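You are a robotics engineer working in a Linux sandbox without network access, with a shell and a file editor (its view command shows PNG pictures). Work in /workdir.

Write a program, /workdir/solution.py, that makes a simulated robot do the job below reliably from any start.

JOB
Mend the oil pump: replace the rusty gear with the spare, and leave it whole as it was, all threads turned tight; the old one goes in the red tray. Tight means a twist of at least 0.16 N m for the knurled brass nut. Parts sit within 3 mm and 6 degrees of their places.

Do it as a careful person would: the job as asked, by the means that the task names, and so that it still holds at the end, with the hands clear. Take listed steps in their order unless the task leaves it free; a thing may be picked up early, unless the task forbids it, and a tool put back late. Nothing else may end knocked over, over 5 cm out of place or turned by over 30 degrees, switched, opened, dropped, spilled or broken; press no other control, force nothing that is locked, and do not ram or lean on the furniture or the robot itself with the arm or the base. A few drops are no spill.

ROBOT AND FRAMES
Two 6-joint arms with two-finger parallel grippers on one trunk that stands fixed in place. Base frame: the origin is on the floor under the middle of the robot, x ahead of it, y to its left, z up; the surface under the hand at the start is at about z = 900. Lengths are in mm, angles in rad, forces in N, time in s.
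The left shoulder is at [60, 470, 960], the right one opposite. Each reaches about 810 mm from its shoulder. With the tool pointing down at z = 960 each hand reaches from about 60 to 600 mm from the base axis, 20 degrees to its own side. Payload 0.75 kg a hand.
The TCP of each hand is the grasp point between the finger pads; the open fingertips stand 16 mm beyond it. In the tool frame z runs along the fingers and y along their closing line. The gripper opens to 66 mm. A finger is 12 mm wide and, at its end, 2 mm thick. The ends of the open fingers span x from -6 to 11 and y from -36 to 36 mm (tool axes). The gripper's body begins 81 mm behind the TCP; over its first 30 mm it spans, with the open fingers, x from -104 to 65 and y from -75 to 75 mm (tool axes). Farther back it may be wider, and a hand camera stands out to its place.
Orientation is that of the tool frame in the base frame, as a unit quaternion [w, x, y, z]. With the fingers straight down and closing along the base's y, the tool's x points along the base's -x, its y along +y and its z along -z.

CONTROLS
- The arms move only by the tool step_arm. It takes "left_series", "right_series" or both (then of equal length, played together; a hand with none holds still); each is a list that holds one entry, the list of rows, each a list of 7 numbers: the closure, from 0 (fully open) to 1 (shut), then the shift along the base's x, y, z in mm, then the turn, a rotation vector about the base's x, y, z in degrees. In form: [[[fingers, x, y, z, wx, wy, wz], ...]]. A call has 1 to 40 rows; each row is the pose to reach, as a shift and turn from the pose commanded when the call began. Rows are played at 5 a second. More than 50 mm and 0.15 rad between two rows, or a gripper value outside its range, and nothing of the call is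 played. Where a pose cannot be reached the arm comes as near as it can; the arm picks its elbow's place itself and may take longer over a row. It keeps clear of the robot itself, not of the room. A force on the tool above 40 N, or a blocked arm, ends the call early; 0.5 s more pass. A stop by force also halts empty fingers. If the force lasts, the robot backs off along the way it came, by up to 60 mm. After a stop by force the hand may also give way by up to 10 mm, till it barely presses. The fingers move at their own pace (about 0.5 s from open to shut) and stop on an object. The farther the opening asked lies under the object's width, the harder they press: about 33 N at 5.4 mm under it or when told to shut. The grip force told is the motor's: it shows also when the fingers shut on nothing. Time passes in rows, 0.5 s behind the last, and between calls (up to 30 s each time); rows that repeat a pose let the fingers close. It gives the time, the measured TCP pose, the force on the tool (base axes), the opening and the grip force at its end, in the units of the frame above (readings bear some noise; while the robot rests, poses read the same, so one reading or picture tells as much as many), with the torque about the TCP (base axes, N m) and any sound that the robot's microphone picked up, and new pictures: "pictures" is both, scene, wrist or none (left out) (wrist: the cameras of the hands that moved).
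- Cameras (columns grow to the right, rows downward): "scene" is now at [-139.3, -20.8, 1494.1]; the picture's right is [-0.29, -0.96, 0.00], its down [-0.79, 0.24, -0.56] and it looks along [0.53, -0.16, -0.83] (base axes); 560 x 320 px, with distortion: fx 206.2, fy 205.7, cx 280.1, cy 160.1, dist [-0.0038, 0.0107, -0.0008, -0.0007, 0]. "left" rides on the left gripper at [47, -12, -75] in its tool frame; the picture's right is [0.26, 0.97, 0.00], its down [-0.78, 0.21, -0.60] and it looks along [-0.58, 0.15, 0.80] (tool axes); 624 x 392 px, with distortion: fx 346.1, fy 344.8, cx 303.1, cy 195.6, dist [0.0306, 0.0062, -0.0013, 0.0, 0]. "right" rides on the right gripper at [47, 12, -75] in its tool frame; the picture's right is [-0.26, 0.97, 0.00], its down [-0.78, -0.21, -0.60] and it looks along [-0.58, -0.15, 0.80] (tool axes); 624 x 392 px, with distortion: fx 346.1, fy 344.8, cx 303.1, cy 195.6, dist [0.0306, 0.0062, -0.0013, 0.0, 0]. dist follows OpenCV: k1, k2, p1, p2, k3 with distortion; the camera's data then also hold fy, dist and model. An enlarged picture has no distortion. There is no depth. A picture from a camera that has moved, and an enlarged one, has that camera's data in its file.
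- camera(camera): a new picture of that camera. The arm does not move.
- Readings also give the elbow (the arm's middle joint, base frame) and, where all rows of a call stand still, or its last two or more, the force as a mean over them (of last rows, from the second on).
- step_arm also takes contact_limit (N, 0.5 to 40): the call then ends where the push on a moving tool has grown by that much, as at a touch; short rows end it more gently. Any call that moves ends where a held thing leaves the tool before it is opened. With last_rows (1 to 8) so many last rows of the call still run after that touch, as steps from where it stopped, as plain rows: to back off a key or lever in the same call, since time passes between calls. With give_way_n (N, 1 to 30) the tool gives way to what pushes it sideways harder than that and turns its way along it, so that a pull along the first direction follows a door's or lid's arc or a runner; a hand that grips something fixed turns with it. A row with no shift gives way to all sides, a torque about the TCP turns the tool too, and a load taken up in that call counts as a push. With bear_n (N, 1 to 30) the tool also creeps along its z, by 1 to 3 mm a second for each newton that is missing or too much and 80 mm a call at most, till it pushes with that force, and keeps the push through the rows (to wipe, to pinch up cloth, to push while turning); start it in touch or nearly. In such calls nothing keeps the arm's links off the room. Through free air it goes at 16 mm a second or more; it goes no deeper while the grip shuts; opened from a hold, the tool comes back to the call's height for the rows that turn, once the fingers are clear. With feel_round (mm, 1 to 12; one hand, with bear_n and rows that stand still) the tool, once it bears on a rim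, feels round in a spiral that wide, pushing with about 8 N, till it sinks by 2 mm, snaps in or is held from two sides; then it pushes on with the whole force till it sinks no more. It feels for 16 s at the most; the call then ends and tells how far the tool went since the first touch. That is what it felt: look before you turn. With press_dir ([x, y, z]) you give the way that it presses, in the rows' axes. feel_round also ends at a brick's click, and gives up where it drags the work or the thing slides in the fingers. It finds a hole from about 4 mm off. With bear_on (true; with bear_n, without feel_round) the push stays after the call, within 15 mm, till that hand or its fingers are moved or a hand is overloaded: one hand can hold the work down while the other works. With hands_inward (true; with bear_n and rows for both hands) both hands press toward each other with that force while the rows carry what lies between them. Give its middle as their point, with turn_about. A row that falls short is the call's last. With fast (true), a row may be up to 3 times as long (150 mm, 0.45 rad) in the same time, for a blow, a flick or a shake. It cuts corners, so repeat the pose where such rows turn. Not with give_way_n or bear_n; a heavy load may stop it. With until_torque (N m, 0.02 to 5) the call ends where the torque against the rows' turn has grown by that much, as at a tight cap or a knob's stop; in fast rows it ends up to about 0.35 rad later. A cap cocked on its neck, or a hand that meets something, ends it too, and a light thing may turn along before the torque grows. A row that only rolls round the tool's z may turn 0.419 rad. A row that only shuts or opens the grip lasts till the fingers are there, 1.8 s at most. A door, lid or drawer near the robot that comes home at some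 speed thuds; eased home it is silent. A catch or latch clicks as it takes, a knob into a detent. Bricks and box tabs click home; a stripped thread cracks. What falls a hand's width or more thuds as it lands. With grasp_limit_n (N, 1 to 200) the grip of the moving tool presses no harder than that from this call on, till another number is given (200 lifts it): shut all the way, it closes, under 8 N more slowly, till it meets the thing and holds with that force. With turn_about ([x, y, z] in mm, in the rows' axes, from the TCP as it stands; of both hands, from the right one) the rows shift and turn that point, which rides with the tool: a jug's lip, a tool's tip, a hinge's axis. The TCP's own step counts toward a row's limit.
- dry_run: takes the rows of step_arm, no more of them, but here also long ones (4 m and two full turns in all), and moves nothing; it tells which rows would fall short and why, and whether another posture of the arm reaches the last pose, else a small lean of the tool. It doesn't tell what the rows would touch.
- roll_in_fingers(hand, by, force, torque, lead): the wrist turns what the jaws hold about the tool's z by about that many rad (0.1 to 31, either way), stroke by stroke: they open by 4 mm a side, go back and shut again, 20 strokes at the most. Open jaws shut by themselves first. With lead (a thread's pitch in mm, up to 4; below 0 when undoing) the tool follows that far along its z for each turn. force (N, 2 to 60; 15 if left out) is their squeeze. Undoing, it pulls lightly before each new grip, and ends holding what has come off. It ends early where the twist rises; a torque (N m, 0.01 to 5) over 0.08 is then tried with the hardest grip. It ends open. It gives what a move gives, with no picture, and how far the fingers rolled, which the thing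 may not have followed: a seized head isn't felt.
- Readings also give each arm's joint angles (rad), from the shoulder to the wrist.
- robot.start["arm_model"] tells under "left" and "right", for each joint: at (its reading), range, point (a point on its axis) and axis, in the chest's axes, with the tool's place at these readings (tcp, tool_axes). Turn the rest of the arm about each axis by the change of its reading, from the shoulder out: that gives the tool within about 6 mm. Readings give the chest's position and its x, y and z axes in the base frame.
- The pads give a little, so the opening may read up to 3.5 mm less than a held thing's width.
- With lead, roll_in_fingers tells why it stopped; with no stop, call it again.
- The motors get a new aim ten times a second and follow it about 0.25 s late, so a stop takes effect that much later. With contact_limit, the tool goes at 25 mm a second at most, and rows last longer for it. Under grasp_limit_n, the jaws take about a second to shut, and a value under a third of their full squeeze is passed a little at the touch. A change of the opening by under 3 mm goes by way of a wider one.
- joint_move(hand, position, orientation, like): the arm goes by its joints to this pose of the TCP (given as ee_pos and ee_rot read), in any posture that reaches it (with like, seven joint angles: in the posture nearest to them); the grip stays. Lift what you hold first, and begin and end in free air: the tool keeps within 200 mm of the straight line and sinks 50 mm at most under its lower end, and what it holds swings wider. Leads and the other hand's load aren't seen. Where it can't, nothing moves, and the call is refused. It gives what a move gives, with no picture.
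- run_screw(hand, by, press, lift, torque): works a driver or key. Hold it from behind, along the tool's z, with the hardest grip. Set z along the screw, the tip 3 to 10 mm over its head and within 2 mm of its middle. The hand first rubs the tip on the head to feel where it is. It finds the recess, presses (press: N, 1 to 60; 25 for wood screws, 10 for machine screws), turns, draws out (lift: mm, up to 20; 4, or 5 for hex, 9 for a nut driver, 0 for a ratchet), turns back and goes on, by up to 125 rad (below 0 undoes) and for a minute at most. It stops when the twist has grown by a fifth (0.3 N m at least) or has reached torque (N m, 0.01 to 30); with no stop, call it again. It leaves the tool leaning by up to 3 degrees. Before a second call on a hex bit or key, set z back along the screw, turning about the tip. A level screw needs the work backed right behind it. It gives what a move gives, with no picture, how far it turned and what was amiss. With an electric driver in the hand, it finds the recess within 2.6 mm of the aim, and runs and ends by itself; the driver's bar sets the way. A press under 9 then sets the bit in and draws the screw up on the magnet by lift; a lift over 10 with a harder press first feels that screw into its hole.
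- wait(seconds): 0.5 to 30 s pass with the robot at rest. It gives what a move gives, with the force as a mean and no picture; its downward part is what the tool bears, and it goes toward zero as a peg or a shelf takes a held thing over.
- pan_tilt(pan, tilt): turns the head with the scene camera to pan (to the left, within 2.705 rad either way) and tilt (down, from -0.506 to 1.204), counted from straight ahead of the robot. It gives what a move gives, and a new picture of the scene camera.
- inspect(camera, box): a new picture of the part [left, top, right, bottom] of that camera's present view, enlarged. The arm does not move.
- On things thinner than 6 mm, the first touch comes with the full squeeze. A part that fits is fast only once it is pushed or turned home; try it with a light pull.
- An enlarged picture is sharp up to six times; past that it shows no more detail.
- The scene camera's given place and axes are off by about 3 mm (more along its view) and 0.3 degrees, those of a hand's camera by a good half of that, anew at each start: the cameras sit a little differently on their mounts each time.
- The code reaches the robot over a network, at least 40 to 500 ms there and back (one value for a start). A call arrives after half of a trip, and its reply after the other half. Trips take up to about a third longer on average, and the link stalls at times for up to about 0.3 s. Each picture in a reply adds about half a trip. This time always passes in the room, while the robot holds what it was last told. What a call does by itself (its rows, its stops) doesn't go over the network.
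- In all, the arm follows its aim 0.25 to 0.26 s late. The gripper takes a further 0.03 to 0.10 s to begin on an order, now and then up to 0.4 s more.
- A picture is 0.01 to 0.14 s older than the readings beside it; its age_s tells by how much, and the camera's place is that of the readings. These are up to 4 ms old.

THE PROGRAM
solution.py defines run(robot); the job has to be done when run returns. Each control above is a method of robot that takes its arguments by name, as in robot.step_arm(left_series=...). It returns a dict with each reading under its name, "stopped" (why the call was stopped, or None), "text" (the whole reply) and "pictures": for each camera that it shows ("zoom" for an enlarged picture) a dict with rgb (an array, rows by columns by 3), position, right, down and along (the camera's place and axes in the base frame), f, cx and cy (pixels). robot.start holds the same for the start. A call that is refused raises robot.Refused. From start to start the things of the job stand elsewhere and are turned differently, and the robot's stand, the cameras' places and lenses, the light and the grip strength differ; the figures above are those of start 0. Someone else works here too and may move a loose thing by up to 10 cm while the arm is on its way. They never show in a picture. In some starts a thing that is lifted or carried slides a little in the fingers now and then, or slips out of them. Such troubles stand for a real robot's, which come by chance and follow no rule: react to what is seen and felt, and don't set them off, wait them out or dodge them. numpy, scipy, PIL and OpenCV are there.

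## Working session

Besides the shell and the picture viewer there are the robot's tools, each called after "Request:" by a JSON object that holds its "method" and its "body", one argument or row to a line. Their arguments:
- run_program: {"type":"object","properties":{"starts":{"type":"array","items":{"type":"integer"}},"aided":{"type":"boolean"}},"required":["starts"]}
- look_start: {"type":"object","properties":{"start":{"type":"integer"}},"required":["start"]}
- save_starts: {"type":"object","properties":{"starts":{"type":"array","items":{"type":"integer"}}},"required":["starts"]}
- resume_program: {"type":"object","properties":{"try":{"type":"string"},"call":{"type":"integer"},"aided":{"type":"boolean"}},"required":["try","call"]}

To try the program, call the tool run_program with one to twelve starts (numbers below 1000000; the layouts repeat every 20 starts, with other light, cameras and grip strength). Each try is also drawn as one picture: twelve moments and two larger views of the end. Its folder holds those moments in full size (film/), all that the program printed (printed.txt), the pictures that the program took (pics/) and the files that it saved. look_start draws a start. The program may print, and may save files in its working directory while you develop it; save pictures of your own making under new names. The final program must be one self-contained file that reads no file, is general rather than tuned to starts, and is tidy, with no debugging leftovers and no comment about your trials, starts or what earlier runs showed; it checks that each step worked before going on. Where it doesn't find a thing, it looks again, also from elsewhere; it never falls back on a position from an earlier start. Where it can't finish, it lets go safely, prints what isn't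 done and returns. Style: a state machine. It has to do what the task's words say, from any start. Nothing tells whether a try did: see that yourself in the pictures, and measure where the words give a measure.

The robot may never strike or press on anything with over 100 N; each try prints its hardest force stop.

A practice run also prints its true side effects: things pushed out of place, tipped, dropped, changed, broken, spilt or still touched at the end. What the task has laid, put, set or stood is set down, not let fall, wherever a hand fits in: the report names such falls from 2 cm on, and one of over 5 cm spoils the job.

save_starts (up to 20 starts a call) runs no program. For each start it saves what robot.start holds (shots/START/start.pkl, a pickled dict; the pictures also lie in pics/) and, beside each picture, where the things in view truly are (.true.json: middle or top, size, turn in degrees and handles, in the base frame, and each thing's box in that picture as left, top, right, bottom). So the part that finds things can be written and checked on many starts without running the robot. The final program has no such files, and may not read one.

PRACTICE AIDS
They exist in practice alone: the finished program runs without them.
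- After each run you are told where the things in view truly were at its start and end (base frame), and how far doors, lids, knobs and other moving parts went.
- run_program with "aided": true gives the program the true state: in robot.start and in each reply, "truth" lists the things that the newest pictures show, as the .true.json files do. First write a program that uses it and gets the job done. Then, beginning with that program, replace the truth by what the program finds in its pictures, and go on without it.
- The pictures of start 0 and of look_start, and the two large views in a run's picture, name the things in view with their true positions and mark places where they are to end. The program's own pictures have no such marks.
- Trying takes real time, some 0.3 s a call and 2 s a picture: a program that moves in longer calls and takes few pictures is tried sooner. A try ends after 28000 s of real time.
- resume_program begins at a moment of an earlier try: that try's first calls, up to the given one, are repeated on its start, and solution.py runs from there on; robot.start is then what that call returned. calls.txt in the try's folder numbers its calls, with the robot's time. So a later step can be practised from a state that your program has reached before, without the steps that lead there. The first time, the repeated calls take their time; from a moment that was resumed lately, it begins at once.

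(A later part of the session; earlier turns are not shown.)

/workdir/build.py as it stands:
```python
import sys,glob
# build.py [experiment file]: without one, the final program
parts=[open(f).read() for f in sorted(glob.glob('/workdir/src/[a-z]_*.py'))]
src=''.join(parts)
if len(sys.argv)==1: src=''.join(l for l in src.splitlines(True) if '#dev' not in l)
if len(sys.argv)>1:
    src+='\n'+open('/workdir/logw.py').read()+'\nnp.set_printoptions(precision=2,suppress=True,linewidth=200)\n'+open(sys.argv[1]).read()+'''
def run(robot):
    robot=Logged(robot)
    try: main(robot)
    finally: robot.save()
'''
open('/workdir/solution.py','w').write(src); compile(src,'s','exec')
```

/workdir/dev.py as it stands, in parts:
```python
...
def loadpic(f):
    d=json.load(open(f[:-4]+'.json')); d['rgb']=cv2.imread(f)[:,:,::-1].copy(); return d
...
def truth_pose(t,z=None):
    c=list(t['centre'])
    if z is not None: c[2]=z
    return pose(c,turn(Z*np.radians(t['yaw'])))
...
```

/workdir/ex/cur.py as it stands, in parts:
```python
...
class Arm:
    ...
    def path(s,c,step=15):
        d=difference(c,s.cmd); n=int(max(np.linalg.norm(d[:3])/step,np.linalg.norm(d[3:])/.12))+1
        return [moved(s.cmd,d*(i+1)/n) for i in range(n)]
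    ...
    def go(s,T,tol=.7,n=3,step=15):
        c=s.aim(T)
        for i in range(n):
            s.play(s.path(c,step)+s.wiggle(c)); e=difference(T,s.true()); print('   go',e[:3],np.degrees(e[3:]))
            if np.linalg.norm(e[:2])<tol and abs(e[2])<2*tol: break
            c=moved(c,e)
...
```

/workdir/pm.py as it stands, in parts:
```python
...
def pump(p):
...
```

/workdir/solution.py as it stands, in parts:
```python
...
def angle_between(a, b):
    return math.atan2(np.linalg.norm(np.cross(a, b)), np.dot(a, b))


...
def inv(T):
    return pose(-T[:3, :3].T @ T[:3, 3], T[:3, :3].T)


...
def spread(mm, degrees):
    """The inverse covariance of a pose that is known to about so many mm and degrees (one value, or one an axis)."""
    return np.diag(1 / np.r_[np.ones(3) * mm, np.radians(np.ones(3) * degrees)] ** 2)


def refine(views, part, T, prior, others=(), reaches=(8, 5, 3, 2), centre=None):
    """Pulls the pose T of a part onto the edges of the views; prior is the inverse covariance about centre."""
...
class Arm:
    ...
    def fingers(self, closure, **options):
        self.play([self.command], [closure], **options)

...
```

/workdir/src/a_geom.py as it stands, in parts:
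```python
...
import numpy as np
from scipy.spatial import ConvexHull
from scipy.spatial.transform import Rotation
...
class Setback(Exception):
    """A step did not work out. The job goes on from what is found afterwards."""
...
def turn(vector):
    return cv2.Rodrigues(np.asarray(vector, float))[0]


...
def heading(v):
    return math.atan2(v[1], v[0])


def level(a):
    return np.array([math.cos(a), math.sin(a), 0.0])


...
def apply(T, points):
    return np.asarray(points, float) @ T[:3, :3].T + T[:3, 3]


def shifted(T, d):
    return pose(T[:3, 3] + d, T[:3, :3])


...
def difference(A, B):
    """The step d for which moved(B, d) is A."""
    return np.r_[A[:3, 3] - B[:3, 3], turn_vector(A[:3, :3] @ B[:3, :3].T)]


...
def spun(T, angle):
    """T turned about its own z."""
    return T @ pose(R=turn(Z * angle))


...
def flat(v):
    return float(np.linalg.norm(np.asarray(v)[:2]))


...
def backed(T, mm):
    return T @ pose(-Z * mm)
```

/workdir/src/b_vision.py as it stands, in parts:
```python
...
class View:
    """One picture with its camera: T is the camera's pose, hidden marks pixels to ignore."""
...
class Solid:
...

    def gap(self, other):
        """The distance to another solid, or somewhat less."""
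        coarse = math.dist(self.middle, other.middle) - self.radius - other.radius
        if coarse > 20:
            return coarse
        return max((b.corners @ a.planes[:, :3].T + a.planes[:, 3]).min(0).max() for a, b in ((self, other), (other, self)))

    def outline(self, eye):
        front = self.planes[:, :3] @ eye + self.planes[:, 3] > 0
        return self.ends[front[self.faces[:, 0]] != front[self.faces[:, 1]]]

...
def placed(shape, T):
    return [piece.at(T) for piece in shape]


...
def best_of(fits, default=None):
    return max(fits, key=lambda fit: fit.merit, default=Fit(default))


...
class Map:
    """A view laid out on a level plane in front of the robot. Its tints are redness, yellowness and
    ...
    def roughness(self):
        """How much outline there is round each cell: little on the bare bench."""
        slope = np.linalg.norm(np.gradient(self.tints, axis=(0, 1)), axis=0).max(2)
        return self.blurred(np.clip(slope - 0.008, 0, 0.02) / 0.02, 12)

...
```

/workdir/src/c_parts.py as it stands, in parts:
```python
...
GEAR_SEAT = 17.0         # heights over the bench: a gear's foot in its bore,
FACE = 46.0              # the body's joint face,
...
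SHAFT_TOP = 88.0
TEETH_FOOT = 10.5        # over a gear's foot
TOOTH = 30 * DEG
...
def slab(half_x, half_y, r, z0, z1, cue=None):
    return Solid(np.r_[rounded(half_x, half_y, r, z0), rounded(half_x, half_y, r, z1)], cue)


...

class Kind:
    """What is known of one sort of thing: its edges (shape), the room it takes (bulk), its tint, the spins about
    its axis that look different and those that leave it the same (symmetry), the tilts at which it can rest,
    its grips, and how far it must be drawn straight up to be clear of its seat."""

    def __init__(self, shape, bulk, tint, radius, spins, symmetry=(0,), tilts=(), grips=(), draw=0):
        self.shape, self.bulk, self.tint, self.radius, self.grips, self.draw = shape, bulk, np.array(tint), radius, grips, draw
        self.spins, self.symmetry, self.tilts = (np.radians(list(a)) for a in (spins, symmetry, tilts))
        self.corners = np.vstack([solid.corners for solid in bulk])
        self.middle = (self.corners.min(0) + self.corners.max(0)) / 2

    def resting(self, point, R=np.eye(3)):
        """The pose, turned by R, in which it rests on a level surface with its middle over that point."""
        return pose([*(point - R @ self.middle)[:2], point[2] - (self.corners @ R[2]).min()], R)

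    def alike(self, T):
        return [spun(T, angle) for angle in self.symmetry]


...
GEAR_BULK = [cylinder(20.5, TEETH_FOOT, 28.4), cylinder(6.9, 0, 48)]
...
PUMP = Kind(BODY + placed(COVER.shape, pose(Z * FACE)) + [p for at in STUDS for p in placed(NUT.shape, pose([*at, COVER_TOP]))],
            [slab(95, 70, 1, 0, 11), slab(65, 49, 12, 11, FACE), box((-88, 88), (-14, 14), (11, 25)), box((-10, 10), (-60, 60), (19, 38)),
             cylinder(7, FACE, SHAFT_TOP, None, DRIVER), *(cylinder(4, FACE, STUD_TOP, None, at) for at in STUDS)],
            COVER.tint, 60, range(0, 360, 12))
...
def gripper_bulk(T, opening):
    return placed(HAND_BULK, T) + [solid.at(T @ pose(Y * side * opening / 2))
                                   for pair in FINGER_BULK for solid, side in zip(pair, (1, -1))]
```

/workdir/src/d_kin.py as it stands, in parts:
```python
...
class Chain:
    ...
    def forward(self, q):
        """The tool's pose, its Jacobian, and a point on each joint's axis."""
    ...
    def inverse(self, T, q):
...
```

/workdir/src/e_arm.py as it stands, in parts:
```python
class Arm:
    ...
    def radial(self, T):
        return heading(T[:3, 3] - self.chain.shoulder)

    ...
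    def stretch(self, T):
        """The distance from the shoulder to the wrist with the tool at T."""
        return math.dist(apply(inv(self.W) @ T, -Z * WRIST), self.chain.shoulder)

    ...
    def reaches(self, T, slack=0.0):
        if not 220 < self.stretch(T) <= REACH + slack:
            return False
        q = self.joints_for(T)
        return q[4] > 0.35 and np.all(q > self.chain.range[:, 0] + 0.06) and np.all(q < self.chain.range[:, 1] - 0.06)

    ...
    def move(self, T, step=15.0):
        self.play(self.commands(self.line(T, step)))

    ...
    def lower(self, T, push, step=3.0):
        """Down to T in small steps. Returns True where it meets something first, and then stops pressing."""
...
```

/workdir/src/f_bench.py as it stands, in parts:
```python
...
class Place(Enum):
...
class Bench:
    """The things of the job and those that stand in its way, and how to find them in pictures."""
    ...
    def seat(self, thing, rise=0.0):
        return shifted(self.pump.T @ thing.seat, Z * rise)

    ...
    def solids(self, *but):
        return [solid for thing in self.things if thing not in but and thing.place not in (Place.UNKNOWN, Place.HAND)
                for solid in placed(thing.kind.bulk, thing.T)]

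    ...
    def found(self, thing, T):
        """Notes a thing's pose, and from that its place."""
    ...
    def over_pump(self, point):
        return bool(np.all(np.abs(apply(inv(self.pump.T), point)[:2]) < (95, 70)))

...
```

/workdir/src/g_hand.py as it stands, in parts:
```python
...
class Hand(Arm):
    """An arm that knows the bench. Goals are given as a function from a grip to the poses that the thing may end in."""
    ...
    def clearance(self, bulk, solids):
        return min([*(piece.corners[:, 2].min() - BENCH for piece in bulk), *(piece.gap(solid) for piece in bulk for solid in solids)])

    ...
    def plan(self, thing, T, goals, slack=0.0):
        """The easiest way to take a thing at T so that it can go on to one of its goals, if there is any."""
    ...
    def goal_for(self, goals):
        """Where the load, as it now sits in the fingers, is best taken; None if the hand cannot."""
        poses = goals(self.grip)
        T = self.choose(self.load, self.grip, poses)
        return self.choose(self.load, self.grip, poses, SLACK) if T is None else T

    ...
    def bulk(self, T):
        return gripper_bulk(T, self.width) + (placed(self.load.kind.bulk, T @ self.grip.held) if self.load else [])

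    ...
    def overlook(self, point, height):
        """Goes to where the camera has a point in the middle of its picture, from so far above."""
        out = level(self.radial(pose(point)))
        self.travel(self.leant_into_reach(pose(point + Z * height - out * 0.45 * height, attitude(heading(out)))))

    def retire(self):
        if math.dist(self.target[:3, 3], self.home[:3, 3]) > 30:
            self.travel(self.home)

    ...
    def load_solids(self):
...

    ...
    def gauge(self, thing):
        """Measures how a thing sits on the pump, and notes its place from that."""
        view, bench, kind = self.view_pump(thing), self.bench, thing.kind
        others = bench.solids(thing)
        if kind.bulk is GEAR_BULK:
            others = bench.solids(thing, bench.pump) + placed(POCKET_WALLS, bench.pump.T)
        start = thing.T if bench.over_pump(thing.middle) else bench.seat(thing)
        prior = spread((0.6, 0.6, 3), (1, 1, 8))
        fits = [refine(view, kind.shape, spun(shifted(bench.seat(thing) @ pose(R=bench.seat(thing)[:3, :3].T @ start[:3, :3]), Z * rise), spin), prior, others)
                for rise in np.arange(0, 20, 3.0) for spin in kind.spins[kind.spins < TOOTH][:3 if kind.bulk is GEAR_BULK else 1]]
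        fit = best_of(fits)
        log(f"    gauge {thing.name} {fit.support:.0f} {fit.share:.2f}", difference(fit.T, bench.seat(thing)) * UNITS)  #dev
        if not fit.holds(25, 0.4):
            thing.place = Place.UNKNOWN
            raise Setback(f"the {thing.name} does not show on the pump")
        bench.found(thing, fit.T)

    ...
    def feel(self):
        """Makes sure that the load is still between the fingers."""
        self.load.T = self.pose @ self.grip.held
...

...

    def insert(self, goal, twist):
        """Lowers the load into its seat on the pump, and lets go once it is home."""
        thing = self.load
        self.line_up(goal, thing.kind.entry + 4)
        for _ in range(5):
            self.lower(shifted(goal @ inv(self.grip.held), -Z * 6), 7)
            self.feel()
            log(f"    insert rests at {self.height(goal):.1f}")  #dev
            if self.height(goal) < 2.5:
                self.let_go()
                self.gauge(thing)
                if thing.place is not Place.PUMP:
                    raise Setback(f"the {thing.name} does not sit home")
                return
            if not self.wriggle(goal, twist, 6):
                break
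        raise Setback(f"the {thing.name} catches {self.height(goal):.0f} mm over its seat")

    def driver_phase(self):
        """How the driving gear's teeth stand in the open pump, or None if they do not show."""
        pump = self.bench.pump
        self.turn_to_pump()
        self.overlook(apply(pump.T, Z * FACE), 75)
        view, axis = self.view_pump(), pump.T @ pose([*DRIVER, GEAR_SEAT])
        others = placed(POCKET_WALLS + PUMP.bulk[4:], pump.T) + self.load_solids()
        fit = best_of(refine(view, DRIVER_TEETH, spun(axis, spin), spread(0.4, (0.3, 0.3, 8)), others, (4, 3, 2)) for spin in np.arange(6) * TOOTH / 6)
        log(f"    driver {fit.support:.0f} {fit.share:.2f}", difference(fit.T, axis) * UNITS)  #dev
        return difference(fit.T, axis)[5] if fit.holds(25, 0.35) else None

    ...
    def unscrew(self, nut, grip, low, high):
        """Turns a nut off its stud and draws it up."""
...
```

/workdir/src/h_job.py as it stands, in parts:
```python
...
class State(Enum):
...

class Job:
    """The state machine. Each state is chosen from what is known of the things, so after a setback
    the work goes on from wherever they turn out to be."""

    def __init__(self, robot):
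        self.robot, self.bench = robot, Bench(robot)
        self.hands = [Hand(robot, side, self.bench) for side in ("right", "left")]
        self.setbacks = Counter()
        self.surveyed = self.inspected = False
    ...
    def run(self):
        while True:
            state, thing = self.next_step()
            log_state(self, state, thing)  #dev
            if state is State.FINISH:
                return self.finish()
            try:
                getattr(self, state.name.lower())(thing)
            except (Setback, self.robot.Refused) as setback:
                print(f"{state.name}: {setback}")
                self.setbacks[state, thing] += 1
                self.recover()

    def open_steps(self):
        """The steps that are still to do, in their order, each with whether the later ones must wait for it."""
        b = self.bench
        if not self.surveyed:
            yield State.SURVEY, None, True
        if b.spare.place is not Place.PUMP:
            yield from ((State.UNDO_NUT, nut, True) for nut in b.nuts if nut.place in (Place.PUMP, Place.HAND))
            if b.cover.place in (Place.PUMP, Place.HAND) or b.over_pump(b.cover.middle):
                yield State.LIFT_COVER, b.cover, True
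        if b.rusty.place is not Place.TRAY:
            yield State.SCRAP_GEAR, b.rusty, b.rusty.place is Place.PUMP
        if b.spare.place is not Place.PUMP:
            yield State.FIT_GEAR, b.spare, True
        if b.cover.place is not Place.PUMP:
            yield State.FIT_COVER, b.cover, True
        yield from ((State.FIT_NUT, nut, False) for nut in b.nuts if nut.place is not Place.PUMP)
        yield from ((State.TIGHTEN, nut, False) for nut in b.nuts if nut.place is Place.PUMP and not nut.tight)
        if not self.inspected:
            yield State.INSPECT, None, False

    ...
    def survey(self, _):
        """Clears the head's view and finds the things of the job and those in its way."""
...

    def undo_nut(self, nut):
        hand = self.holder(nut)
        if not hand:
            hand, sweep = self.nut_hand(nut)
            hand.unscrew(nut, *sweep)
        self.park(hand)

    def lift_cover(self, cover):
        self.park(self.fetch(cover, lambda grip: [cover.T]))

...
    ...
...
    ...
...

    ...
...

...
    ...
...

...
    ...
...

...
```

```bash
    def scrap_gear(self, gear):
        tray = self.bench.tray

        def goals(grip):
            spots = apply(tray.T, [(x, y, 4) for x in (0, -22, 22) for y in (0, -10, 10)])
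            return [T for spot in spots for T in gear.kind.alike(pose(spot))]

        hand = self.fetch(gear, goals)
        hand.overlook(tray.T[:3, 3], 130)
        hand.watch()
        hand.sight(tray, 25)
        hand.put(goals)
        if gear.place is not Place.TRAY:
            raise Setback("the rusty gear is not in the tray")

    def fit_gear(self, gear):
        b = self.bench
        if not self.holder(gear) or self.phase is None:
            self.phase = self.worker(b.seat(gear)).driver_phase() or self.phase or 0.0

        def goals(grip):
            return gear.kind.alike(spun(b.seat(gear), TOOTH / 2 - self.phase)) if tilt_in(grip) < 26 * DEG else []

        hand = self.fetch(gear, goals)
        hand.insert(hand.goal_for(goals), 2.5 * DEG)

    def fit_cover(self, cover):
        seat = self.bench.seat(cover)
        self.fetch(cover, lambda grip: [seat]).insert(seat, 0.4 * DEG)

    def fit_nut(self, nut):
        hand, (grip, low, high) = self.nut_hand(nut)
        middle = hand.on_stud(nut, (low + high) / 2, THREAD)

        def goals(other):
            off = angle_between(other.held[:3, 2], grip.held[:3, 2])
            return [middle] if off < (12 if self.holder(nut) else 1) * DEG else []

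        self.fetch(nut, goals, [hand])
        hand.screw(nut, grip, low, high, low, hand.start_nut(low, high))

    def tighten(self, nut):
        """With all nuts down, tries each once more, crosswise."""
        hand, sweep = self.nut_hand(nut)
        hand.screw(nut, *sweep, *hand.straddle(nut, *sweep))
        nut.tight = True

    def inspect(self, _):
        """A last look at the pump and into the tray."""
        b = self.bench
        hand = self.worker(b.pump.T)
        hand.turn_to_pump()
        hand.overlook(apply(b.pump.T, Z * FACE), 85)
        hand.gauge(b.cover)
        if b.rusty.place is Place.TRAY:
            hand = self.ready(self.nearest(b.rusty.middle))
            hand.overlook(b.rusty.middle, 100)
            hand.sight(b.tray, 25)
            hand.sight(b.rusty, 20)
        self.inspected = b.rusty.place is Place.TRAY or self.setbacks[State.INSPECT, None] > 0
        if not self.inspected:
            raise Setback("the rusty gear is not in the tray")

    def finish(self):
        """Sets down what is still held, clears the hands and tells what is not done."""
        for hand in self.hands:
            for _ in range(3):
                try:
                    if hand.load:
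                        self.park(hand)
                    hand.retire()
                    break
                except (Setback, self.robot.Refused):
                    self.recover()
        left = [f"{state.name} {thing.name if thing else ''}".strip() for state, thing, _ in self.open_steps()] if self.surveyed else ["all"]
        print("Not done: " + ", ".join(left) if left else "The pump is mended and the rusty gear is in the red tray.")

    def recover(self):
        """After a setback: lets go of what is not a load, and lifts the hands that are down."""
        for hand in self.hands:
            try:
                if hand.load:
                    hand.fingers(0)
                    hand.feel()
            except (Setback, self.robot.Refused) as setback:
                print(setback)
            try:
                if not hand.load and hand.opening < hand.width + 1:
                    hand.fingers(hand.width + SPREAD)
                rise = BENCH + 125 - hand.target[2, 3]
                if rise > 0:
                    hand.follow(hand.line(shifted(hand.target, Z * min(rise, 50)), 6))
            except (Setback, self.robot.Refused) as setback:
                print(setback)

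    # ------------------------------------------------------------ who does what

    def holder(self, thing):
        return next((hand for hand in self.hands if hand.load is thing), None)

    def nearest(self, point):
        return min(self.hands, key=lambda hand: flat(point - hand.chain.shoulder))

    def ready(self, hand):
        """Takes the other hand out of the way."""
        for other in self.hands:
            if other is not hand:
                other.retire()
        return hand

    def acquaint(self, hand):
        """Lets a hand that has no bearings at the pump take them from a full view of it."""
        if hand.pump_W is None and not hand.load:
            pump = self.bench.pump
            hand.overlook(apply(pump.T, Z * FACE), 85)
            if not hand.anchor(hand.look()):
                self.find(pump)
                hand.overlook(apply(pump.T, Z * FACE), 85)
                hand.view_pump()
        return hand

    def worker(self, T):
        return self.acquaint(self.ready(self.nearest(T[:3, 3])))

    def nut_hand(self, nut):
        seat = self.bench.seat(nut)[:3, 3]
        for hand in sorted(self.hands, key=lambda hand: flat(seat - hand.chain.shoulder) - 60 * (hand.pump_W is not None)):
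            if hand.sweep(nut):
                sweep = self.acquaint(self.ready(hand)).sweep(nut)
                if sweep:
                    log(f"  {hand.side} sweep lean {sweep[0].lean} range {sweep[2] - sweep[1]:.2f}")  #dev
                    return hand, sweep
        raise Setback(f"no hand can turn the {nut.name}")

    def ablest(self, hands, thing, T, goals):
        plans = [(hand.plan(thing, T, goals), hand) for hand in hands]
        return min(((plan.effort, k, hand) for k, (plan, hand) in enumerate(plans) if plan), default=[None])[-1]

    def fetch(self, thing, goals, hands=None):
        """Gets a thing into one of the hands, held so that it can go to one of its goals. Returns that hand."""
        hands = hands or self.hands
        for _ in range(6):
            holder = self.holder(thing)
            if holder in hands and holder.goal_for(goals) is not None:
                return self.ready(holder)
            hand = None if holder else self.ablest(hands, thing, thing.T, goals)
            if hand:
                self.take(hand, thing, goals)
            else:
                self.relay(thing, goals, hands)
        raise Setback(f"the {thing.name} cannot be brought into a fit grip")

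    def take(self, hand, thing, goals):
        self.ready(hand)
        if self.bench.over_pump(thing.middle):
            self.acquaint(hand)
        hand.pick(thing, goals)

    def relay(self, thing, goals, hands):
        """Sets a thing down where one of the hands can take it up better: upright if that can be, else on its side."""
        b, kind = self.bench, thing.kind
        holder = self.holder(thing)
        giver = holder or self.ablest(self.hands, thing, thing.T, lambda grip: kind.alike(thing.T))
        taker = next((hand for hand in hands if any(hand.choose(thing, grip, goals(grip)) is not None for grip in kind.grips)), None)
        if not giver or not taker:
            raise Setback(f"the {thing.name} or its place is out of reach")

        def wish(points):
            return np.max([np.linalg.norm(points - hand.chain.shoulder, axis=1) for hand in (giver, taker)], 0).clip(430) \
                + 0.1 * np.linalg.norm(points - thing.middle, axis=1)

        for lying in (False, True):
            for spot in itertools.islice(b.spots(thing, wish), 30):
                def rests(grip):
                    return b.rests(thing, spot, grip.held, lying)

                given = holder.goal_for(rests) is not None if holder else giver.plan(thing, thing.T, rests)
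                if given and (kind is COVER or taker.plan(thing, kind.resting(spot), goals)):
                    log(f"  relay {thing.name} {giver.side} -> {taker.side} at {spot} lying {lying}")  #dev
                    if not holder:
                        self.take(giver, thing, rests)
                    self.ready(giver).put(rests)
                    return
        raise Setback(f"there is no room to take the {thing.name} anew")

    def park(self, hand):
        """Sets a hand's load down on a free spot of the bench between the pump and that arm."""
        b, thing = self.bench, hand.load

        def wish(points):
            out = np.linalg.norm(points - hand.chain.shoulder, axis=1)
            return np.linalg.norm(points - b.pump.T[:3, 3], axis=1) + 2 * np.abs(out - out.clip(280, 440))

        for spot in itertools.islice(b.spots(thing, wish), 200):
            def rests(grip):
                return b.rests(thing, spot, grip.held, lying=tilt_in(grip) > 50 * DEG)

            if hand.choose(thing, hand.grip, rests(hand.grip)) is not None:
                log(f"  park {thing.name} at {spot}")  #dev
                return self.ready(hand).put(rests)
        raise Setback(f"there is no room to set the {thing.name} down")


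def run(robot):
    Job(robot).run()
EOF
python - <<'EOF'
import pickle
T=pickle.load(open('/workdir/truth.pkl','rb'))
for s in range(20):
    t=T[s]; print(s,*[f"{n[:6]}:{t[n]['centre'][0]:.0f},{t[n]['centre'][1]:.0f},{t[n]['yaw']:.0f},t{t[n].get('tilt')}" for n in ('oil pump body','spare','spare part block','red tray','leaflet') if n in t and 'centre' in t[n]])
print(T[0].keys())
EOF
```

```text
0 oil pu:429,-100,-73,t0 spare:369,211,132,t0 spare :367,99,-97,t0 red tr:579,141,-94,tNone
1 oil pu:463,-118,-102,t0 spare:434,172,-100,t40 spare :422,93,-76,t0 red tr:618,168,-73,tNone leafle:588,-462,-88,t0
2 oil pu:421,-118,-86,t0 spare:361,205,-103,t0 spare :353,107,-85,t0 red tr:580,150,-108,tNone leafle:550,-447,-92,t0
3 oil pu:362,-137,-112,t0 spare:396,144,-142,t0 spare :335,50,-90,t0 red tr:510,83,-92,tNone
4 oil pu:370,-130,-89,t0 spare:332,94,-134,t0 spare :372,232,-94,t0 red tr:548,217,-82,tNone leafle:569,-342,-90,t0
5 oil pu:334,-28,-104,t0 spare:471,51,-155,t0 spare :332,187,-82,t0 red tr:507,184,-76,tNone
6 oil pu:389,-52,-100,t0 spare:405,281,151,t0 spare :361,139,-85,t0 red tr:546,160,-85,tNone
7 oil pu:453,-101,-72,t0 spare:472,195,172,t0 spare :449,82,-96,t0 red tr:636,142,-102,tNone leafle:592,-472,-92,t0
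8 oil pu:338,-126,-102,t0 spare:464,-27,174,t0 red tr:508,109,-63,tNone
9 oil pu:455,-123,-86,t0 spare:357,44,114,t0 spare :453,46,-92,t0 red tr:601,124,-81,tNone leafle:605,-497,-91,t0
10 oil pu:369,-147,-72,t0 spare:382,165,140,t0 spare :308,53,-99,t0 red tr:510,93,-70,tNone
11 oil pu:443,-92,-81,t0 spare:290,-131,-157,t0 spare :414,129,-98,t0 red tr:586,160,-62,tNone leafle:543,-439,-89,t0
12 oil pu:376,-130,-83,t0 spare:511,-37,48,t0 spare :373,129,-75,t0 red tr:552,113,-89,tNone
13 oil pu:366,-34,-88,t0 spare:493,-27,-179,t0 spare :421,203,-61,t0 red tr:589,249,-114,tNone leafle:556,-367,-90,t0
14 oil pu:351,-158,-103,t0 spare:260,63,-126,t0 red tr:517,83,-107,tNone
15 oil pu:414,-124,-83,t0 spare:482,27,-175,t0 spare :354,103,-82,t0 red tr:577,155,-111,tNone leafle:556,-463,-90,t0
16 oil pu:416,-92,-88,t0 spare:487,72,82,t0 spare :413,224,-80,t0 red tr:593,251,-95,tNone
17 oil pu:420,-128,-84,t0 spare:341,199,28,t0 spare :410,66,-105,t0 red tr:589,163,-63,tNone leafle:560,-464,-87,t0
18 oil pu:446,-97,-82,t0 spare:435,209,111,t0 spare :357,93,-93,t0 red tr:572,161,-81,tNone
19 oil pu:445,-127,-81,t0 spare:368,40,129,t40 spare :438,84,-84,t0 red tr:625,149,-111,tNone leafle:593,-459,-91,t0
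dict_keys(['oil pump body', 'splined driving gear', 'spare', 'pump cover', 'knurled brass nut', 'red tray', 'spare part block', 'pliers handle', 'circlip pliers', 'neutral switch', 'inspection cover', 'breather'])
```

```bash
cd /workdir && cat > sub.py <<'EOF'
def sub(f,a,b,n=1):
    f='/workdir/src/'+f if '/' not in f else f
    s=open(f).read(); assert s.count(a)>=1,(f,a); assert n==0 or s.count(a)==1,('many',f,a); open(f,'w').write(s.replace(a,b))
def between(f,a,b,new):
    f='/workdir/src/'+f if '/' not in f else f
    s=open(f).read(); i=s.index(a); j=s.index(b,i+1) if b else len(s); open(f,'w').write(s[:i]+new+s[j:])
EOF
python - <<'EOF'
import sys; sys.path.insert(0,'/workdir')
from sub import *
sub('c_parts.py','slab(65, 49, 12, 11, FACE), box','slab(65, 49, 12, 11, FACE - 1.5), box')
sub('c_parts.py','''class Kind:''','''def tilt_in(grip):
    """The angle between a held thing's axis and the fingers."""
    return angle_between(grip.held[:3, 2], -Z)


class Kind:''')
between('g_hand.py','        others = bench.solids(thing)\n        if kind.bulk is GEAR_BULK','        log(f"    gauge','''        others, prior = bench.solids(thing), spread((0.6, 0.6, 3), (1, 1, 8))
        fit = best_of(refine(view, kind.shape, spun(bench.seat(thing, rise), spin), prior, others)
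                      for rise in np.arange(0, 20, 3.0) for spin in kind.spins[kind.spins < TOOTH])
''')
sub('g_hand.py','placed(POCKET_WALLS + PUMP.bulk[4:], pump.T) + self.load_solids()','self.bench.solids() + self.load_solids()')
sub('g_hand.py','def insert(self, goal, twist):','def insert(self, goal, entry, twist):')
sub('g_hand.py','thing.kind.entry + 4','entry + 4')
sub('h_job.py','hand.insert(hand.goal_for(goals), 2.5 * DEG)','hand.insert(hand.goal_for(goals), FACE - GEAR_SEAT - TEETH_FOOT, 2.5 * DEG)')
sub('h_job.py','.insert(seat, 0.4 * DEG)','.insert(seat, SHAFT_TOP - FACE, 0.4 * DEG)')
between('h_job.py','            yield from ((State.UNDO_NUT','        if b.rusty.place is not Place.TRAY:','''            for thing in (*b.nuts, b.cover):
                if thing.place is not Place.LOOSE or b.over_pump(thing.middle):
                    yield (State.LIFT_COVER, thing, True) if thing is b.cover else (State.UNDO_NUT, thing, thing.place is Place.PUMP)
''')
between('h_job.py','    def undo_nut','    def scrap_gear','''    def undo_nut(self, nut):
        if nut.place is Place.PUMP:
            hand, sweep = self.nut_hand(nut)
            hand.unscrew(nut, *sweep)
        self.put_aside(nut)

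    def lift_cover(self, cover):
        self.put_aside(cover)

''')
sub('h_job.py','''    def park(self, hand):''','''    def put_aside(self, thing):
        self.park(self.holder(thing) or self.fetch(thing, lambda grip: thing.kind.alike(thing.T)))

    def park(self, hand):''')
sub('h_job.py','''            try:
                getattr(self, state.name.lower())(thing)''','''            try:
                for hand in self.hands:
                    if hand.load not in (None, thing) and state is not State.FIND:
                        self.park(hand)
                getattr(self, state.name.lower())(thing)''')
sub('h_job.py','''        b = self.bench
        for hand in self.hands:
            hand.retire()
        for pan''','''        b = self.bench
        if thing.seat is not None and thing.T is not None and b.over_pump(thing.middle):
            hand = self.worker(b.pump.T)
            hand.overlook(b.seat(thing, 15)[:3, 3], 75)
            try:
                return hand.gauge(thing)
            except Setback:
                pass
        for hand in self.hands:
            hand.retire()
        for pan''')
EOF
cat > logw.py <<'EOF'
import pickle as _pk, io as _io, zlib as _zl, base64 as _b64, time as _tm
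UNITS=np.r_[1,1,1,[1/DEG]*3]
_LOG=open('log.txt','w'); _R=[None]; _print=print
def log(*a):
    _print(f'{_R[0].n:4d} {_R[0].t:6.1f}',*a,file=_LOG,flush=True)
def print(*a):
    log('!!',*a); _print(f'[{_R[0].n}]',*a)
class _P(_pk.Pickler):
    def persistent_id(s,o):
        if o is _R[0]: return 'robot'
        if isinstance(o,View): return 'none'
        if isinstance(o,(type,Kind)):
            for k,v in globals().items():
                if v is o and o.__module__==Kind.__module__: return k
class _U(_pk.Unpickler):
    def persistent_load(s,k): return _R[0] if k=='robot' else None if k=='none' else globals()[k]
def checkpoint(job):
    g=job.bench.ground; job.bench.ground=None
    b=_io.BytesIO(); _P(b).dump(job); job.bench.ground=g
    r=None if g is None else (g.roughness()*255).astype(np.uint8), None if g is None else g.shown
    open(f'ck_{_R[0].n}.b64','wb').write(_b64.b64encode(_zl.compress(_pk.dumps((b.getvalue(),r,_R[0].n)))))
def restore(txt):
    b,(rough,shown),n=_pk.loads(_zl.decompress(_b64.b64decode(txt))); job=_U(_io.BytesIO(b)).load(); _R[0].n=n
    if rough is not None:
        g=Map.__new__(Map); x,y=np.meshgrid(np.arange(120,800,Map.CELL),np.arange(-800,700,Map.CELL),indexing='ij')
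        g.points=np.dstack([x,y,np.full(x.shape,BENCH)]); g.shown=shown; g.roughness=lambda: rough.astype(np.float32)/255; job.bench.ground=g
    return job
def log_state(job,state,thing):
    log('==',state.name,thing.name if thing else '',f'cpu {_tm.process_time():.0f}'); checkpoint(job); _R[0].save()
class Logged:
    def __init__(s,r):
        s._r=r; s.start=r.start; s.Refused=r.Refused; s.log=[('start',{},s._strip(r.start))]; s.n=0; s.t=r.start.get('t',0); _R[0]=s; s.top=0
    def _strip(s,d):
        o=dict(d)
        if 'pictures' in o: o['pictures']={k:{a:b for a,b in p.items() if a!='rgb'} for k,p in o['pictures'].items()}
        return o
    def __getattr__(s,n):
        f=getattr(s._r,n)
        def g(**k):
            r=f(**k); s.n+=1; s.t=r.get('t',s.t); s.log.append((n,k,s._strip(r)))
            if n=='camera' and 'truth' in r:
                log('        T',*[f"{t['name'].split()[-1 if 'nut' in t['name'] or 'cover' in t['name'] else 0]}:{t['centre'][0]:.0f},{t['centre'][1]:.0f},{t['centre'][2]:.0f},y{t['yaw']:.0f},t{t['tilt']}" for t in r['truth'] if 'centre' in t and t['name'] in ('knurled brass nut','spare','rusty gear','pump cover','splined driving gear')])
            if 'text' in r and 'head pan' in r['text']:
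                tail=[l for l in r['text'].split('head pan')[1].split('\n')[1:] if l.strip() and 'picture' not in l and 'truth' not in l]
                if tail: log('        >>',*[l[:160] for l in tail])
            return r
        return g
    def save(s): _pk.dump(s.log,open('log.pkl','wb'))
EOF
cat > ex/full.py <<'EOF'
def main(robot):
    Job(robot).run()
EOF
cat > res.py <<'EOF'
import sys,subprocess
# res.py run call [extra code file]: solution.py that goes on from a checkpoint
run,call=sys.argv[1:3]; body=open(sys.argv[3]).read() if len(sys.argv)>3 else 'def go(job): job.run()\n'
open('/workdir/ex/cur.py','w').write(body+'\nCK="'+open(f'/workdir/runs/{run}/ck_{call}.b64').read()+'"\ndef main(robot):\n    go(restore(CK))\n')
subprocess.run(['python','/workdir/build.py','/workdir/ex/cur.py'])
EOF
python build.py ex/full.py && wc solution.py && head -20 runs/010_start3/calls.txt | cut -c1-200
```

```text
 1878 10821 90296 solution.py
1 1.3 s joint_move
2 1.4 s camera
3 2.4 s step_arm
4 2.5 s camera
5 5.6 s step_arm
6 5.7 s camera
7 8.8 s step_arm
8 8.9 s camera
9 9.2 s camera
10 12.1 s joint_move
11 13.3 s step_arm
12 13.4 s camera
13 16.6 s step_arm
14 19.2 s step_arm
15 19.4 s camera
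16 22.2 s step_arm
17 24.8 s step_arm
18 25.8 s step_arm
19 27.1 s step_arm
20 28.1 s step_arm
```

```bash
cd /workdir && cat > mock.py <<'EOF'
import sys,time,inspect
from dev import *
import builtins
TR=pickle.load(open('truth.pkl','rb')); UNITS=np.r_[1,1,1,[1/DEG]*3]
import dev
V='-v' in sys.argv
def _log(*a):
    if V or (a and isinstance(a[0],str) and a[0].startswith('  ') and a[0][2]!=' '): builtins.print(*a)
dev.log=_log; dev.UNITS=UNITS; dev.log_state=lambda j,s,t: builtins.print('==',s.name,t.name if t else '',round(time.process_time())) if V else None
class Fake:
    Refused=KeyError
    def __init__(s,n): s.start=pickle.load(open(f'shots/{n}/start.pkl','rb')); s.n=n; s.rows=0; s.worst=(99,)
def commands(self,poses):
    for T in poses:
        q=self.chain.inverse(T,self.goal); F=self.chain.forward(q)[0]
        if np.abs(q-self.goal).max()>0.6 or np.abs(difference(F,T)[:3]).max()>1 or np.any(q<self.chain.range[:,0]) or np.any(q>self.chain.range[:,1]): builtins.print('   BAD',self.side,inspect.stack()[2].function,T[:3,3],q,self.goal,self.stretch(T))
        self.goal=q; self.robot.rows+=1
        if inspect.stack()[2].function=='travel' and self.bench.pump.T is not None:
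            c=self.clearance(gripper_bulk(T,self.width),self.bench.solids())
            if c<self.robot.worst[0]: self.robot.worst=(round(c,1),self.side,T[:3,3].round())
    return []
def play(self,c,**k):
    self.q=self.goal; self.read=self.command=self.chain.forward(self.q)[0]; self.robot.rows+=3.5
    if self.opening>0: self.width=self.opening
def pinch(self,thing,grip,squeeze=0): self.width=grip.width-1; self.opening=0; self.robot.rows+=8
def lower(self,T,push,step=3):
    f=inspect.stack()[1].function; self.move(shifted(T,Z*(16 if f=='put' else 6))); self.robot.rows+=30; return True
def anchor(self,view,but=None): self.pump_W=self.W; return True
Hand.commands=commands; Hand.play=play; Hand.pinch=pinch; Hand.lower=lower; Hand.anchor=anchor; Hand.look=lambda s:None
Hand.settle=lambda s,T,*a,**k:s.move(T); Hand.gauge=lambda s,t:s.bench.found(t,t.T); Hand.sight=lambda s,t,mm:None; Hand.watch=lambda s:s.feel()
Hand.calibrate=lambda s,v:None; Hand.comes_along=lambda s:inspect.stack()[1].function=='unscrew'; Hand.twist=lambda s:.3*(inspect.stack()[1].frame.f_locals['rise']<0)
def dp(s): s.overlook(apply(s.bench.pump.T,Z*FACE),75); return .1
Hand.driver_phase=dp
def scan(b,th):
    t=TR[b.robot.n]; n={'pump':'oil pump body','block':'spare part block'}.get(th.name,th.name)
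    if n=='leaflet' and n not in t: t[n]={'centre':[t['oil pump body']['centre'][0]+140,{3:-470,5:-370,6:-390}.get(b.robot.n,-460),0],'yaw':-90}
    if n not in t: return False
    T=truth_pose(t[n],900)
    if t[n].get('tilt'): T=th.kind.resting(T[:3,3],turn(level(t[n]['yaw']*DEG)*40*DEG))
    b.found(th,T); return True
def chart(b):
    f=f'runs/011_start{b.robot.n}/pics/003_scene.png'
    if os.path.exists(f): b.scene=View(loadpic(f)); return chart0(b)
    b.ground=Map(View(loadpic('runs/011_start0/pics/003_scene.png')),BENCH); b.ground.tints*=0; x=b.pump.T[0,3]
    b.edge=(np.array([221. if x<385 else 271 if x<440 else 321,0,900]),X)
chart0=Bench.chart; Bench.scan=scan; Bench.chart=chart; Bench.face=lambda *a:None
for n in [int(a) for a in sys.argv[1:] if a!='-v']:
    print('######',n); r=Fake(n); t0=time.process_time(); Job(r).run(); print('   sim',round(r.rows/5),'cpu',round(time.process_time()-t0),'worst',r.worst)
EOF
timeout 550 python mock.py 1 -v 2>&1 | grep -v 'regrip\|screw\|undo\|pinched' | head -150
```

```text
###### 1
== SURVEY  1
    right travel to [ 260. -470. 1140.] room 218 of 1
    left travel to [ 260.  470. 1140.] room 224 of 1
    right travel to [ 434. -143. 1031.] room 20 of 1
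== UNDO_NUT nut 1 1
  right sweep lean 12 range 2.28
    right travel to [ 430.  -57. 1019.] room 20 of 1
  park nut 1 at [ 432.5 -250.   900. ]
    right travel to [ 434. -248.  945.] room 20 of 5
== UNDO_NUT nut 2 5
  right sweep lean 24 range 0.95
    right travel to [ 468. -173. 1016.] room 18 of 3
  park nut 2 at [ 382.5 -237.5  900. ]
    right travel to [ 383. -237.  947.] room 17 of 3
== UNDO_NUT nut 3 10
  right sweep lean 6 range 5.70
    right travel to [ 415. -163. 1019.] room 18 of 1
  park nut 3 at [ 407.5 -287.5  900. ]
    right travel to [ 410. -285.  945.] room 16 of 3
== UNDO_NUT nut 4 13
  right sweep lean 18 range 1.14
    right travel to [ 495.  -77. 1018.] room 20 of 5
  park nut 4 at [ 432.5 -325.   900. ]
    right travel to [ 434. -325.  946.] room 20 of 5
== LIFT_COVER cover 16
    right travel to [ 463. -117. 1017.] room 16 of 1
  right picks cover lean 6 roll 0.64 effort 21
  relay cover right -> right at [ 395.  -412.5  900. ] lying False
    right travel to [ 396. -407.  981.] room 18 of 5
    right travel to [ 397. -407.  971.] room 21 of 1
  right picks cover lean 0 roll 1.12 effort 11
  park cover at [ 395.  -412.5  900. ]
    right travel to [ 397. -407.  981.] room 22 of 1
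== SCRAP_GEAR rusty gear 17
  relay rusty gear right -> left at [370.  -12.5 900. ] lying False
    right travel to [ 461. -134. 1011.] room 17 of 1
  right picks rusty gear lean 0 roll 0.14 effort 6
    right travel to [369. -14. 990.] room 21 of 5
    right travel to [ 260. -470. 1140.] room 20 of 1
    left travel to [354.  -6. 993.] room 22 of 1
  left picks rusty gear lean 24 roll -0.06 effort 48
    left travel to [ 567.  196. 1030.] room 21 of 1
    left travel to [601. 187. 996.] room 22 of 1
== FIT_GEAR spare 21
    left travel to [ 260.  470. 1140.] room 20 of 1
    right travel to [ 438. -140. 1021.] room 22 of 1
  relay spare left -> right at [370.  -12.5 900. ] lying False
    right travel to [ 260. -470. 1140.] room 22 of 1
    left travel to [396. 175. 983.] room 23 of 1
  left picks spare lean -8 roll 0.21 effort 45
    left travel to [372.  -5. 990.] room 20 of 1
    left travel to [ 260.  470. 1140.] room 21 of 1
    right travel to [370. -13. 995.] room 21 of 1
  right picks spare lean 16 roll 0.33 effort 30
    right travel to [ 459. -136.  998.] room 20 of 5
    line_up [ 0.  0. -8. -0. -0. -0.]
    line_up [ 0.  0.  0. -0. -0. -0.]
    insert rests at -0.0
== FIT_COVER cover 24
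    right travel to [ 395. -412.  971.] room 20 of 1
  right picks cover lean 6 roll 1.14 effort 23
    right travel to [ 464. -112. 1026.] room 18 of 5
    line_up [ 0. -0. -8.  0. -0. -0.]
    line_up [ 0.  0.  0.  0.  0. -0.]
    insert rests at -0.0
== FIT_NUT nut 1 25
  right sweep lean 12 range 2.28
    right travel to [ 433. -249.  967.] room 20 of 5
  right picks nut 1 lean 12 roll 0.51 effort 19
    right travel to [438. -59. 998.] room 17 of 4
    line_up [ 0.  0. -8.  0.  0. -0.]
    line_up [ 0.  0.  0.  0.  0. -0.]
    nut rests at -0.0
      first [-0.   0.   2.5] [-0.6 -0.1 -0.1] [-0.01 -0.02  0.  ] 20.6
== FIT_NUT nut 2 29
  right sweep lean 24 range 0.95
    right travel to [ 374. -243.  967.] room 20 of 2
  right picks nut 2 lean 24 roll -0.10 effort 49
    right travel to [ 486. -176.  998.] room 17 of 3
    line_up [ 0.  0. -8. -0. -0.  0.]
    line_up [ 0.  0.  0. -0. -0. -0.]
    nut rests at -0.0
      first [-0.   0.   2.5] [-0.6 -0.1 -0.1] [-0.01 -0.02  0.  ] 20.6
== FIT_NUT nut 3 34
  right sweep lean 6 range 5.70
    right travel to [ 412. -283.  966.] room 20 of 2
  right picks nut 3 lean 6 roll 0.30 effort 12
    right travel to [ 418. -160.  997.] room 17 of 3
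    line_up [ 0. -0. -8.  0. -0.  0.]
    line_up [ 0.  0. -0.  0.  0.  0.]
    nut rests at 0.0
      first [0.  0.  2.5] [-0.6 -0.1 -0.1] [-0.01 -0.02  0.  ] 20.6
== FIT_NUT nut 4 37
  right sweep lean 18 range 1.14
    right travel to [ 428. -326.  968.] room 20 of 1
  right picks nut 4 lean 18 roll -0.11 effort 33
    right travel to [509. -75. 998.] room 20 of 5
    line_up [ 0. -0. -8. -0. -0.  0.]
    line_up [ 0.  0.  0. -0. -0.  0.]
    nut rests at -0.0
      first [-0.  -0.   2.5] [-0.6 -0.1 -0.1] [-0.01 -0.02  0.  ] 20.6
== TIGHTEN nut 1 41
  right sweep lean 12 range 2.28
    right travel to [ 430.  -57. 1019.] room 20 of 5
== TIGHTEN nut 2 44
  right sweep lean 24 range 0.95
    right travel to [ 468. -173. 1016.] room 20 of 2
== TIGHTEN nut 3 47
  right sweep lean 6 range 5.70
    right travel to [ 415. -163. 1019.] room 20 of 1
== TIGHTEN nut 4 48
  right sweep lean 18 range 1.14
    right travel to [ 495.  -77. 1018.] room 15 of 2
== INSPECT  50
    right travel to [ 434. -143. 1031.] room 15 of 1
    right travel to [ 260. -470. 1140.] room 20 of 1
    left travel to [ 562.  207. 1028.] room 25 of 1
== FINISH  50
    left travel to [ 260.  470. 1140.] room 25 of 1
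The pump is mended and the rusty gear is in the red tray.
   sim 1991 cpu 49 worst (np.float64(11.2), 'right', array([ 459., -136.,  998.]))
```

```bash
cd /workdir && cat > t5.py <<'EOF'
import sys; a=sys.argv[1:]; sys.argv=sys.argv[:1]
exec(open('mock.py').read())
j=Job(Fake(int(a[0]))); j.survey(None); b=j.bench; h=j.hands[0]
for nut in b.nuts:
    seat=b.seat(nut); S=b.solids(nut); print(nut.name,seat[:3,3],flat(seat[:3,3]-h.chain.shoulder))
    spins=h.radial(seat)-heading(seat[:3,0])+np.linspace(-2.85,2.85,31)
    for g in [g for g in NUT.grips if 0<=g.lean<=36]:
        row=''
        for s in spins:
            G=spun(seat,s)@inv(g.held)
            if not h.reaches(shifted(G,Z*15)): row+='r'; continue
            c=[(p.gap(s_),i,k) for mm in (0,22,45) for i,p in enumerate(gripper_bulk(backed(G,mm),g.width+SPREAD)) for k,s_ in enumerate(S)]
            m=min(c); row+='.' if m[0]>2.5 else 'abcdefghijklmnopqrstuvwxyz'.upper()[m[2]]
        print('  ',g.lean,row)
print([t.name for t in b.things for s in t.kind.bulk if t.place not in (Place.UNKNOWN,)])
EOF
python t5.py 1
```

```text
nut 1 [438.6  -59.65 953.  ] 558.1062589194893
   0 rrrrrrrrrrrrrrrrrrrrrrrrrrrrrrr
   6 rrrrrrrrrr...........rrrrrrrrrr
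   12 rrrrrrrrr.............rrrrrrrrr
   18 rrrrrrrr.........E.....rrrrrrrr
   24 rrrrrrrr........EE.....rrrrrrrr
   30 rrrrrrrr........EEE....rrrrrrrr
   36 rrrrrrrr........EEEE...rrrrrrrr
nut 2 [ 487.4  -176.35  953.  ] 518.3634861319729
   0 OOOOOOOOOOOOOOOOOOOOOOOOOOOOOOO
   6 OOOOOOOOOOOOOOOOOOOOOOOOOOOOOOO
   12 rrrOOOOOOOOOOOOOOOOOOOOOOOOOrrr
   18 rrrrrO..OOO.R.OOOOOOOOOOOOrrrrr
   24 rrrrrO......R.....OOOOOOOOrrrrr
   30 rrrrrr......R......OOOOOOrrrrrr
   36 rrrrrr......R......OOOOOOrrrrrr
nut 3 [ 416.98 -161.38  953.  ] 471.6816378046037
   0 .........R................R....
   6 ...............................
   12 ...............................
   18 ...R.....................R.....
   24 ...R.....................RR....
   30 rr.R.....................RR..rr
   36 rrrR.....................OOOrrr
nut 4 [509.02 -74.62 953.  ] 598.0800385884539
   0 rrrrrrrrrrrrrrrrrrrrrrrrrrrrrrr
   6 rrrrrrrrrrrrrrrrrrrrrrrrrrrrrrr
   12 rrrrrrrrrrrrrrrrrrrrrrrrrrrrrrr
   18 rrrrrrrrrrrr.......rrrrrrrrrrrr
   24 rrrrrrrrrrr........Errrrrrrrrrr
   30 rrrrrrrrrrE.......EEErrrrrrrrrr
   36 rrrrrrrrrEEE.....EEEE.rrrrrrrrr
['pump', 'pump', 'pump', 'pump', 'pump', 'pump', 'pump', 'pump', 'pump', 'red tray', 'red tray', 'red tray', 'red tray', 'red tray', 'leaflet', 'block', 'cover', 'cover', 'rusty gear', 'rusty gear', 'spare', 'spare', 'nut 1', 'nut 1', 'nut 2', 'nut 2', 'nut 3', 'nut 3', 'nut 4', 'nut 4']
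```

```bash
cd /workdir && python - <<'EOF'
import sys; sys.path.insert(0,'/workdir')
from sub import *
import scipy; print(scipy.__version__)
between('b_vision.py','    def gap(','    def outline','''    def gap(self, other):
        """The distance to another solid; beyond 20 mm it may be told too small."""
        coarse = math.dist(self.middle, other.middle) - self.radius - other.radius
        if coarse > 20:
            return coarse
        mine = np.arange(len(self.corners) + len(other.corners)) < len(self.corners)
        corners = np.r_[self.corners - self.middle, self.middle - other.corners]
        return nnls(np.c_[corners, 1e4 * mine, 1e4 * ~mine].T, [0, 0, 0, 1e4, 1e4], maxiter=500)[1]

''')
sub('a_geom.py','from scipy.spatial import ConvexHull','from scipy.optimize import nnls\nfrom scipy.spatial import ConvexHull')
sub('h_job.py','''        self.park(self.holder(thing) or self.fetch(thing, lambda grip: thing.kind.alike(thing.T)))
''','''        if not self.holder(thing):
            self.take(self.ablest(self.hands, thing, anywhere(thing)), thing, anywhere(thing))
        self.park(self.holder(thing))
''')
sub('h_job.py','''    def ablest(self, hands, thing, T, goals):
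        plans = [(hand.plan(thing, T, goals), hand) for hand in hands]''','''    def ablest(self, hands, thing, goals):
        plans = [(hand.plan(thing, thing.T, goals), hand) for hand in hands]''')
sub('h_job.py','self.ablest(hands, thing, thing.T, goals)','self.ablest(hands, thing, goals)')
sub('h_job.py','self.ablest(self.hands, thing, thing.T, lambda grip: kind.alike(thing.T))','self.ablest(self.hands, thing, anywhere(thing))')
sub('h_job.py','''    def take(self, hand, thing, goals):
''','''    def take(self, hand, thing, goals):
        if not hand:
            raise Setback(f"no hand can take the {thing.name}")
''')
sub('h_job.py','''class Job:''','''def anywhere(thing):
    """The goals of a thing that is only to be lifted."""
    return lambda grip: thing.kind.alike(thing.T)


class Job:''')
EOF
time python t5.py 1
```

```text
1.16.1
nut 1 [438.6  -59.65 953.  ] 558.1062589194893
   0 rrrrrrrrrrrrrrrrrrrrrrrrrrrrrrr
   6 rrrrrrrrrr...........rrrrrrrrrr
   12 rrrrrrrrr.............rrrrrrrrr
   18 rrrrrrrr.........E.....rrrrrrrr
   24 rrrrrrrr........EE.....rrrrrrrr
   30 rrrrrrrr........EEE....rrrrrrrr
   36 rrrrrrrr........EEEE...rrrrrrrr
nut 2 [ 487.4  -176.35  953.  ] 518.3634861319729
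   0 .....OOOOOOO...................
   6 ......OO..OO...................
   12 rrr.........................rrr
   18 rrrrr...............OOOOOOrrrrr
   24 rrrrr..............OOOOOOOrrrrr
   30 rrrrrr.............OOOOOOrrrrrr
   36 rrrrrr.............OOOOOOrrrrrr
nut 3 [ 416.98 -161.38  953.  ] 471.6816378046037
   0 ...............................
   6 ...............................
   12 ...............................
   18 ...............................
   24 ...............................
   30 rr...........................rr
   36 rrr.........................rrr
nut 4 [509.02 -74.62 953.  ] 598.0800385884539
   0 rrrrrrrrrrrrrrrrrrrrrrrrrrrrrrr
   6 rrrrrrrrrrrrrrrrrrrrrrrrrrrrrrr
   12 rrrrrrrrrrrrrrrrrrrrrrrrrrrrrrr
   18 rrrrrrrrrrrr.......rrrrrrrrrrrr
   24 rrrrrrrrrrr........Errrrrrrrrrr
   30 rrrrrrrrrrE.......EEErrrrrrrrrr
   36 rrrrrrrrrEEE.....EEEE.rrrrrrrrr
['pump', 'pump', 'pump', 'pump', 'pump', 'pump', 'pump', 'pump', 'pump', 'red tray', 'red tray', 'red tray', 'red tray', 'red tray', 'leaflet', 'block', 'cover', 'cover', 'rusty gear', 'rusty gear', 'spare', 'spare', 'nut 1', 'nut 1', 'nut 2', 'nut 2', 'nut 3', 'nut 3', 'nut 4', 'nut 4']
real	0m7.675s
user	0m7.341s
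sys	0m0.156s
```

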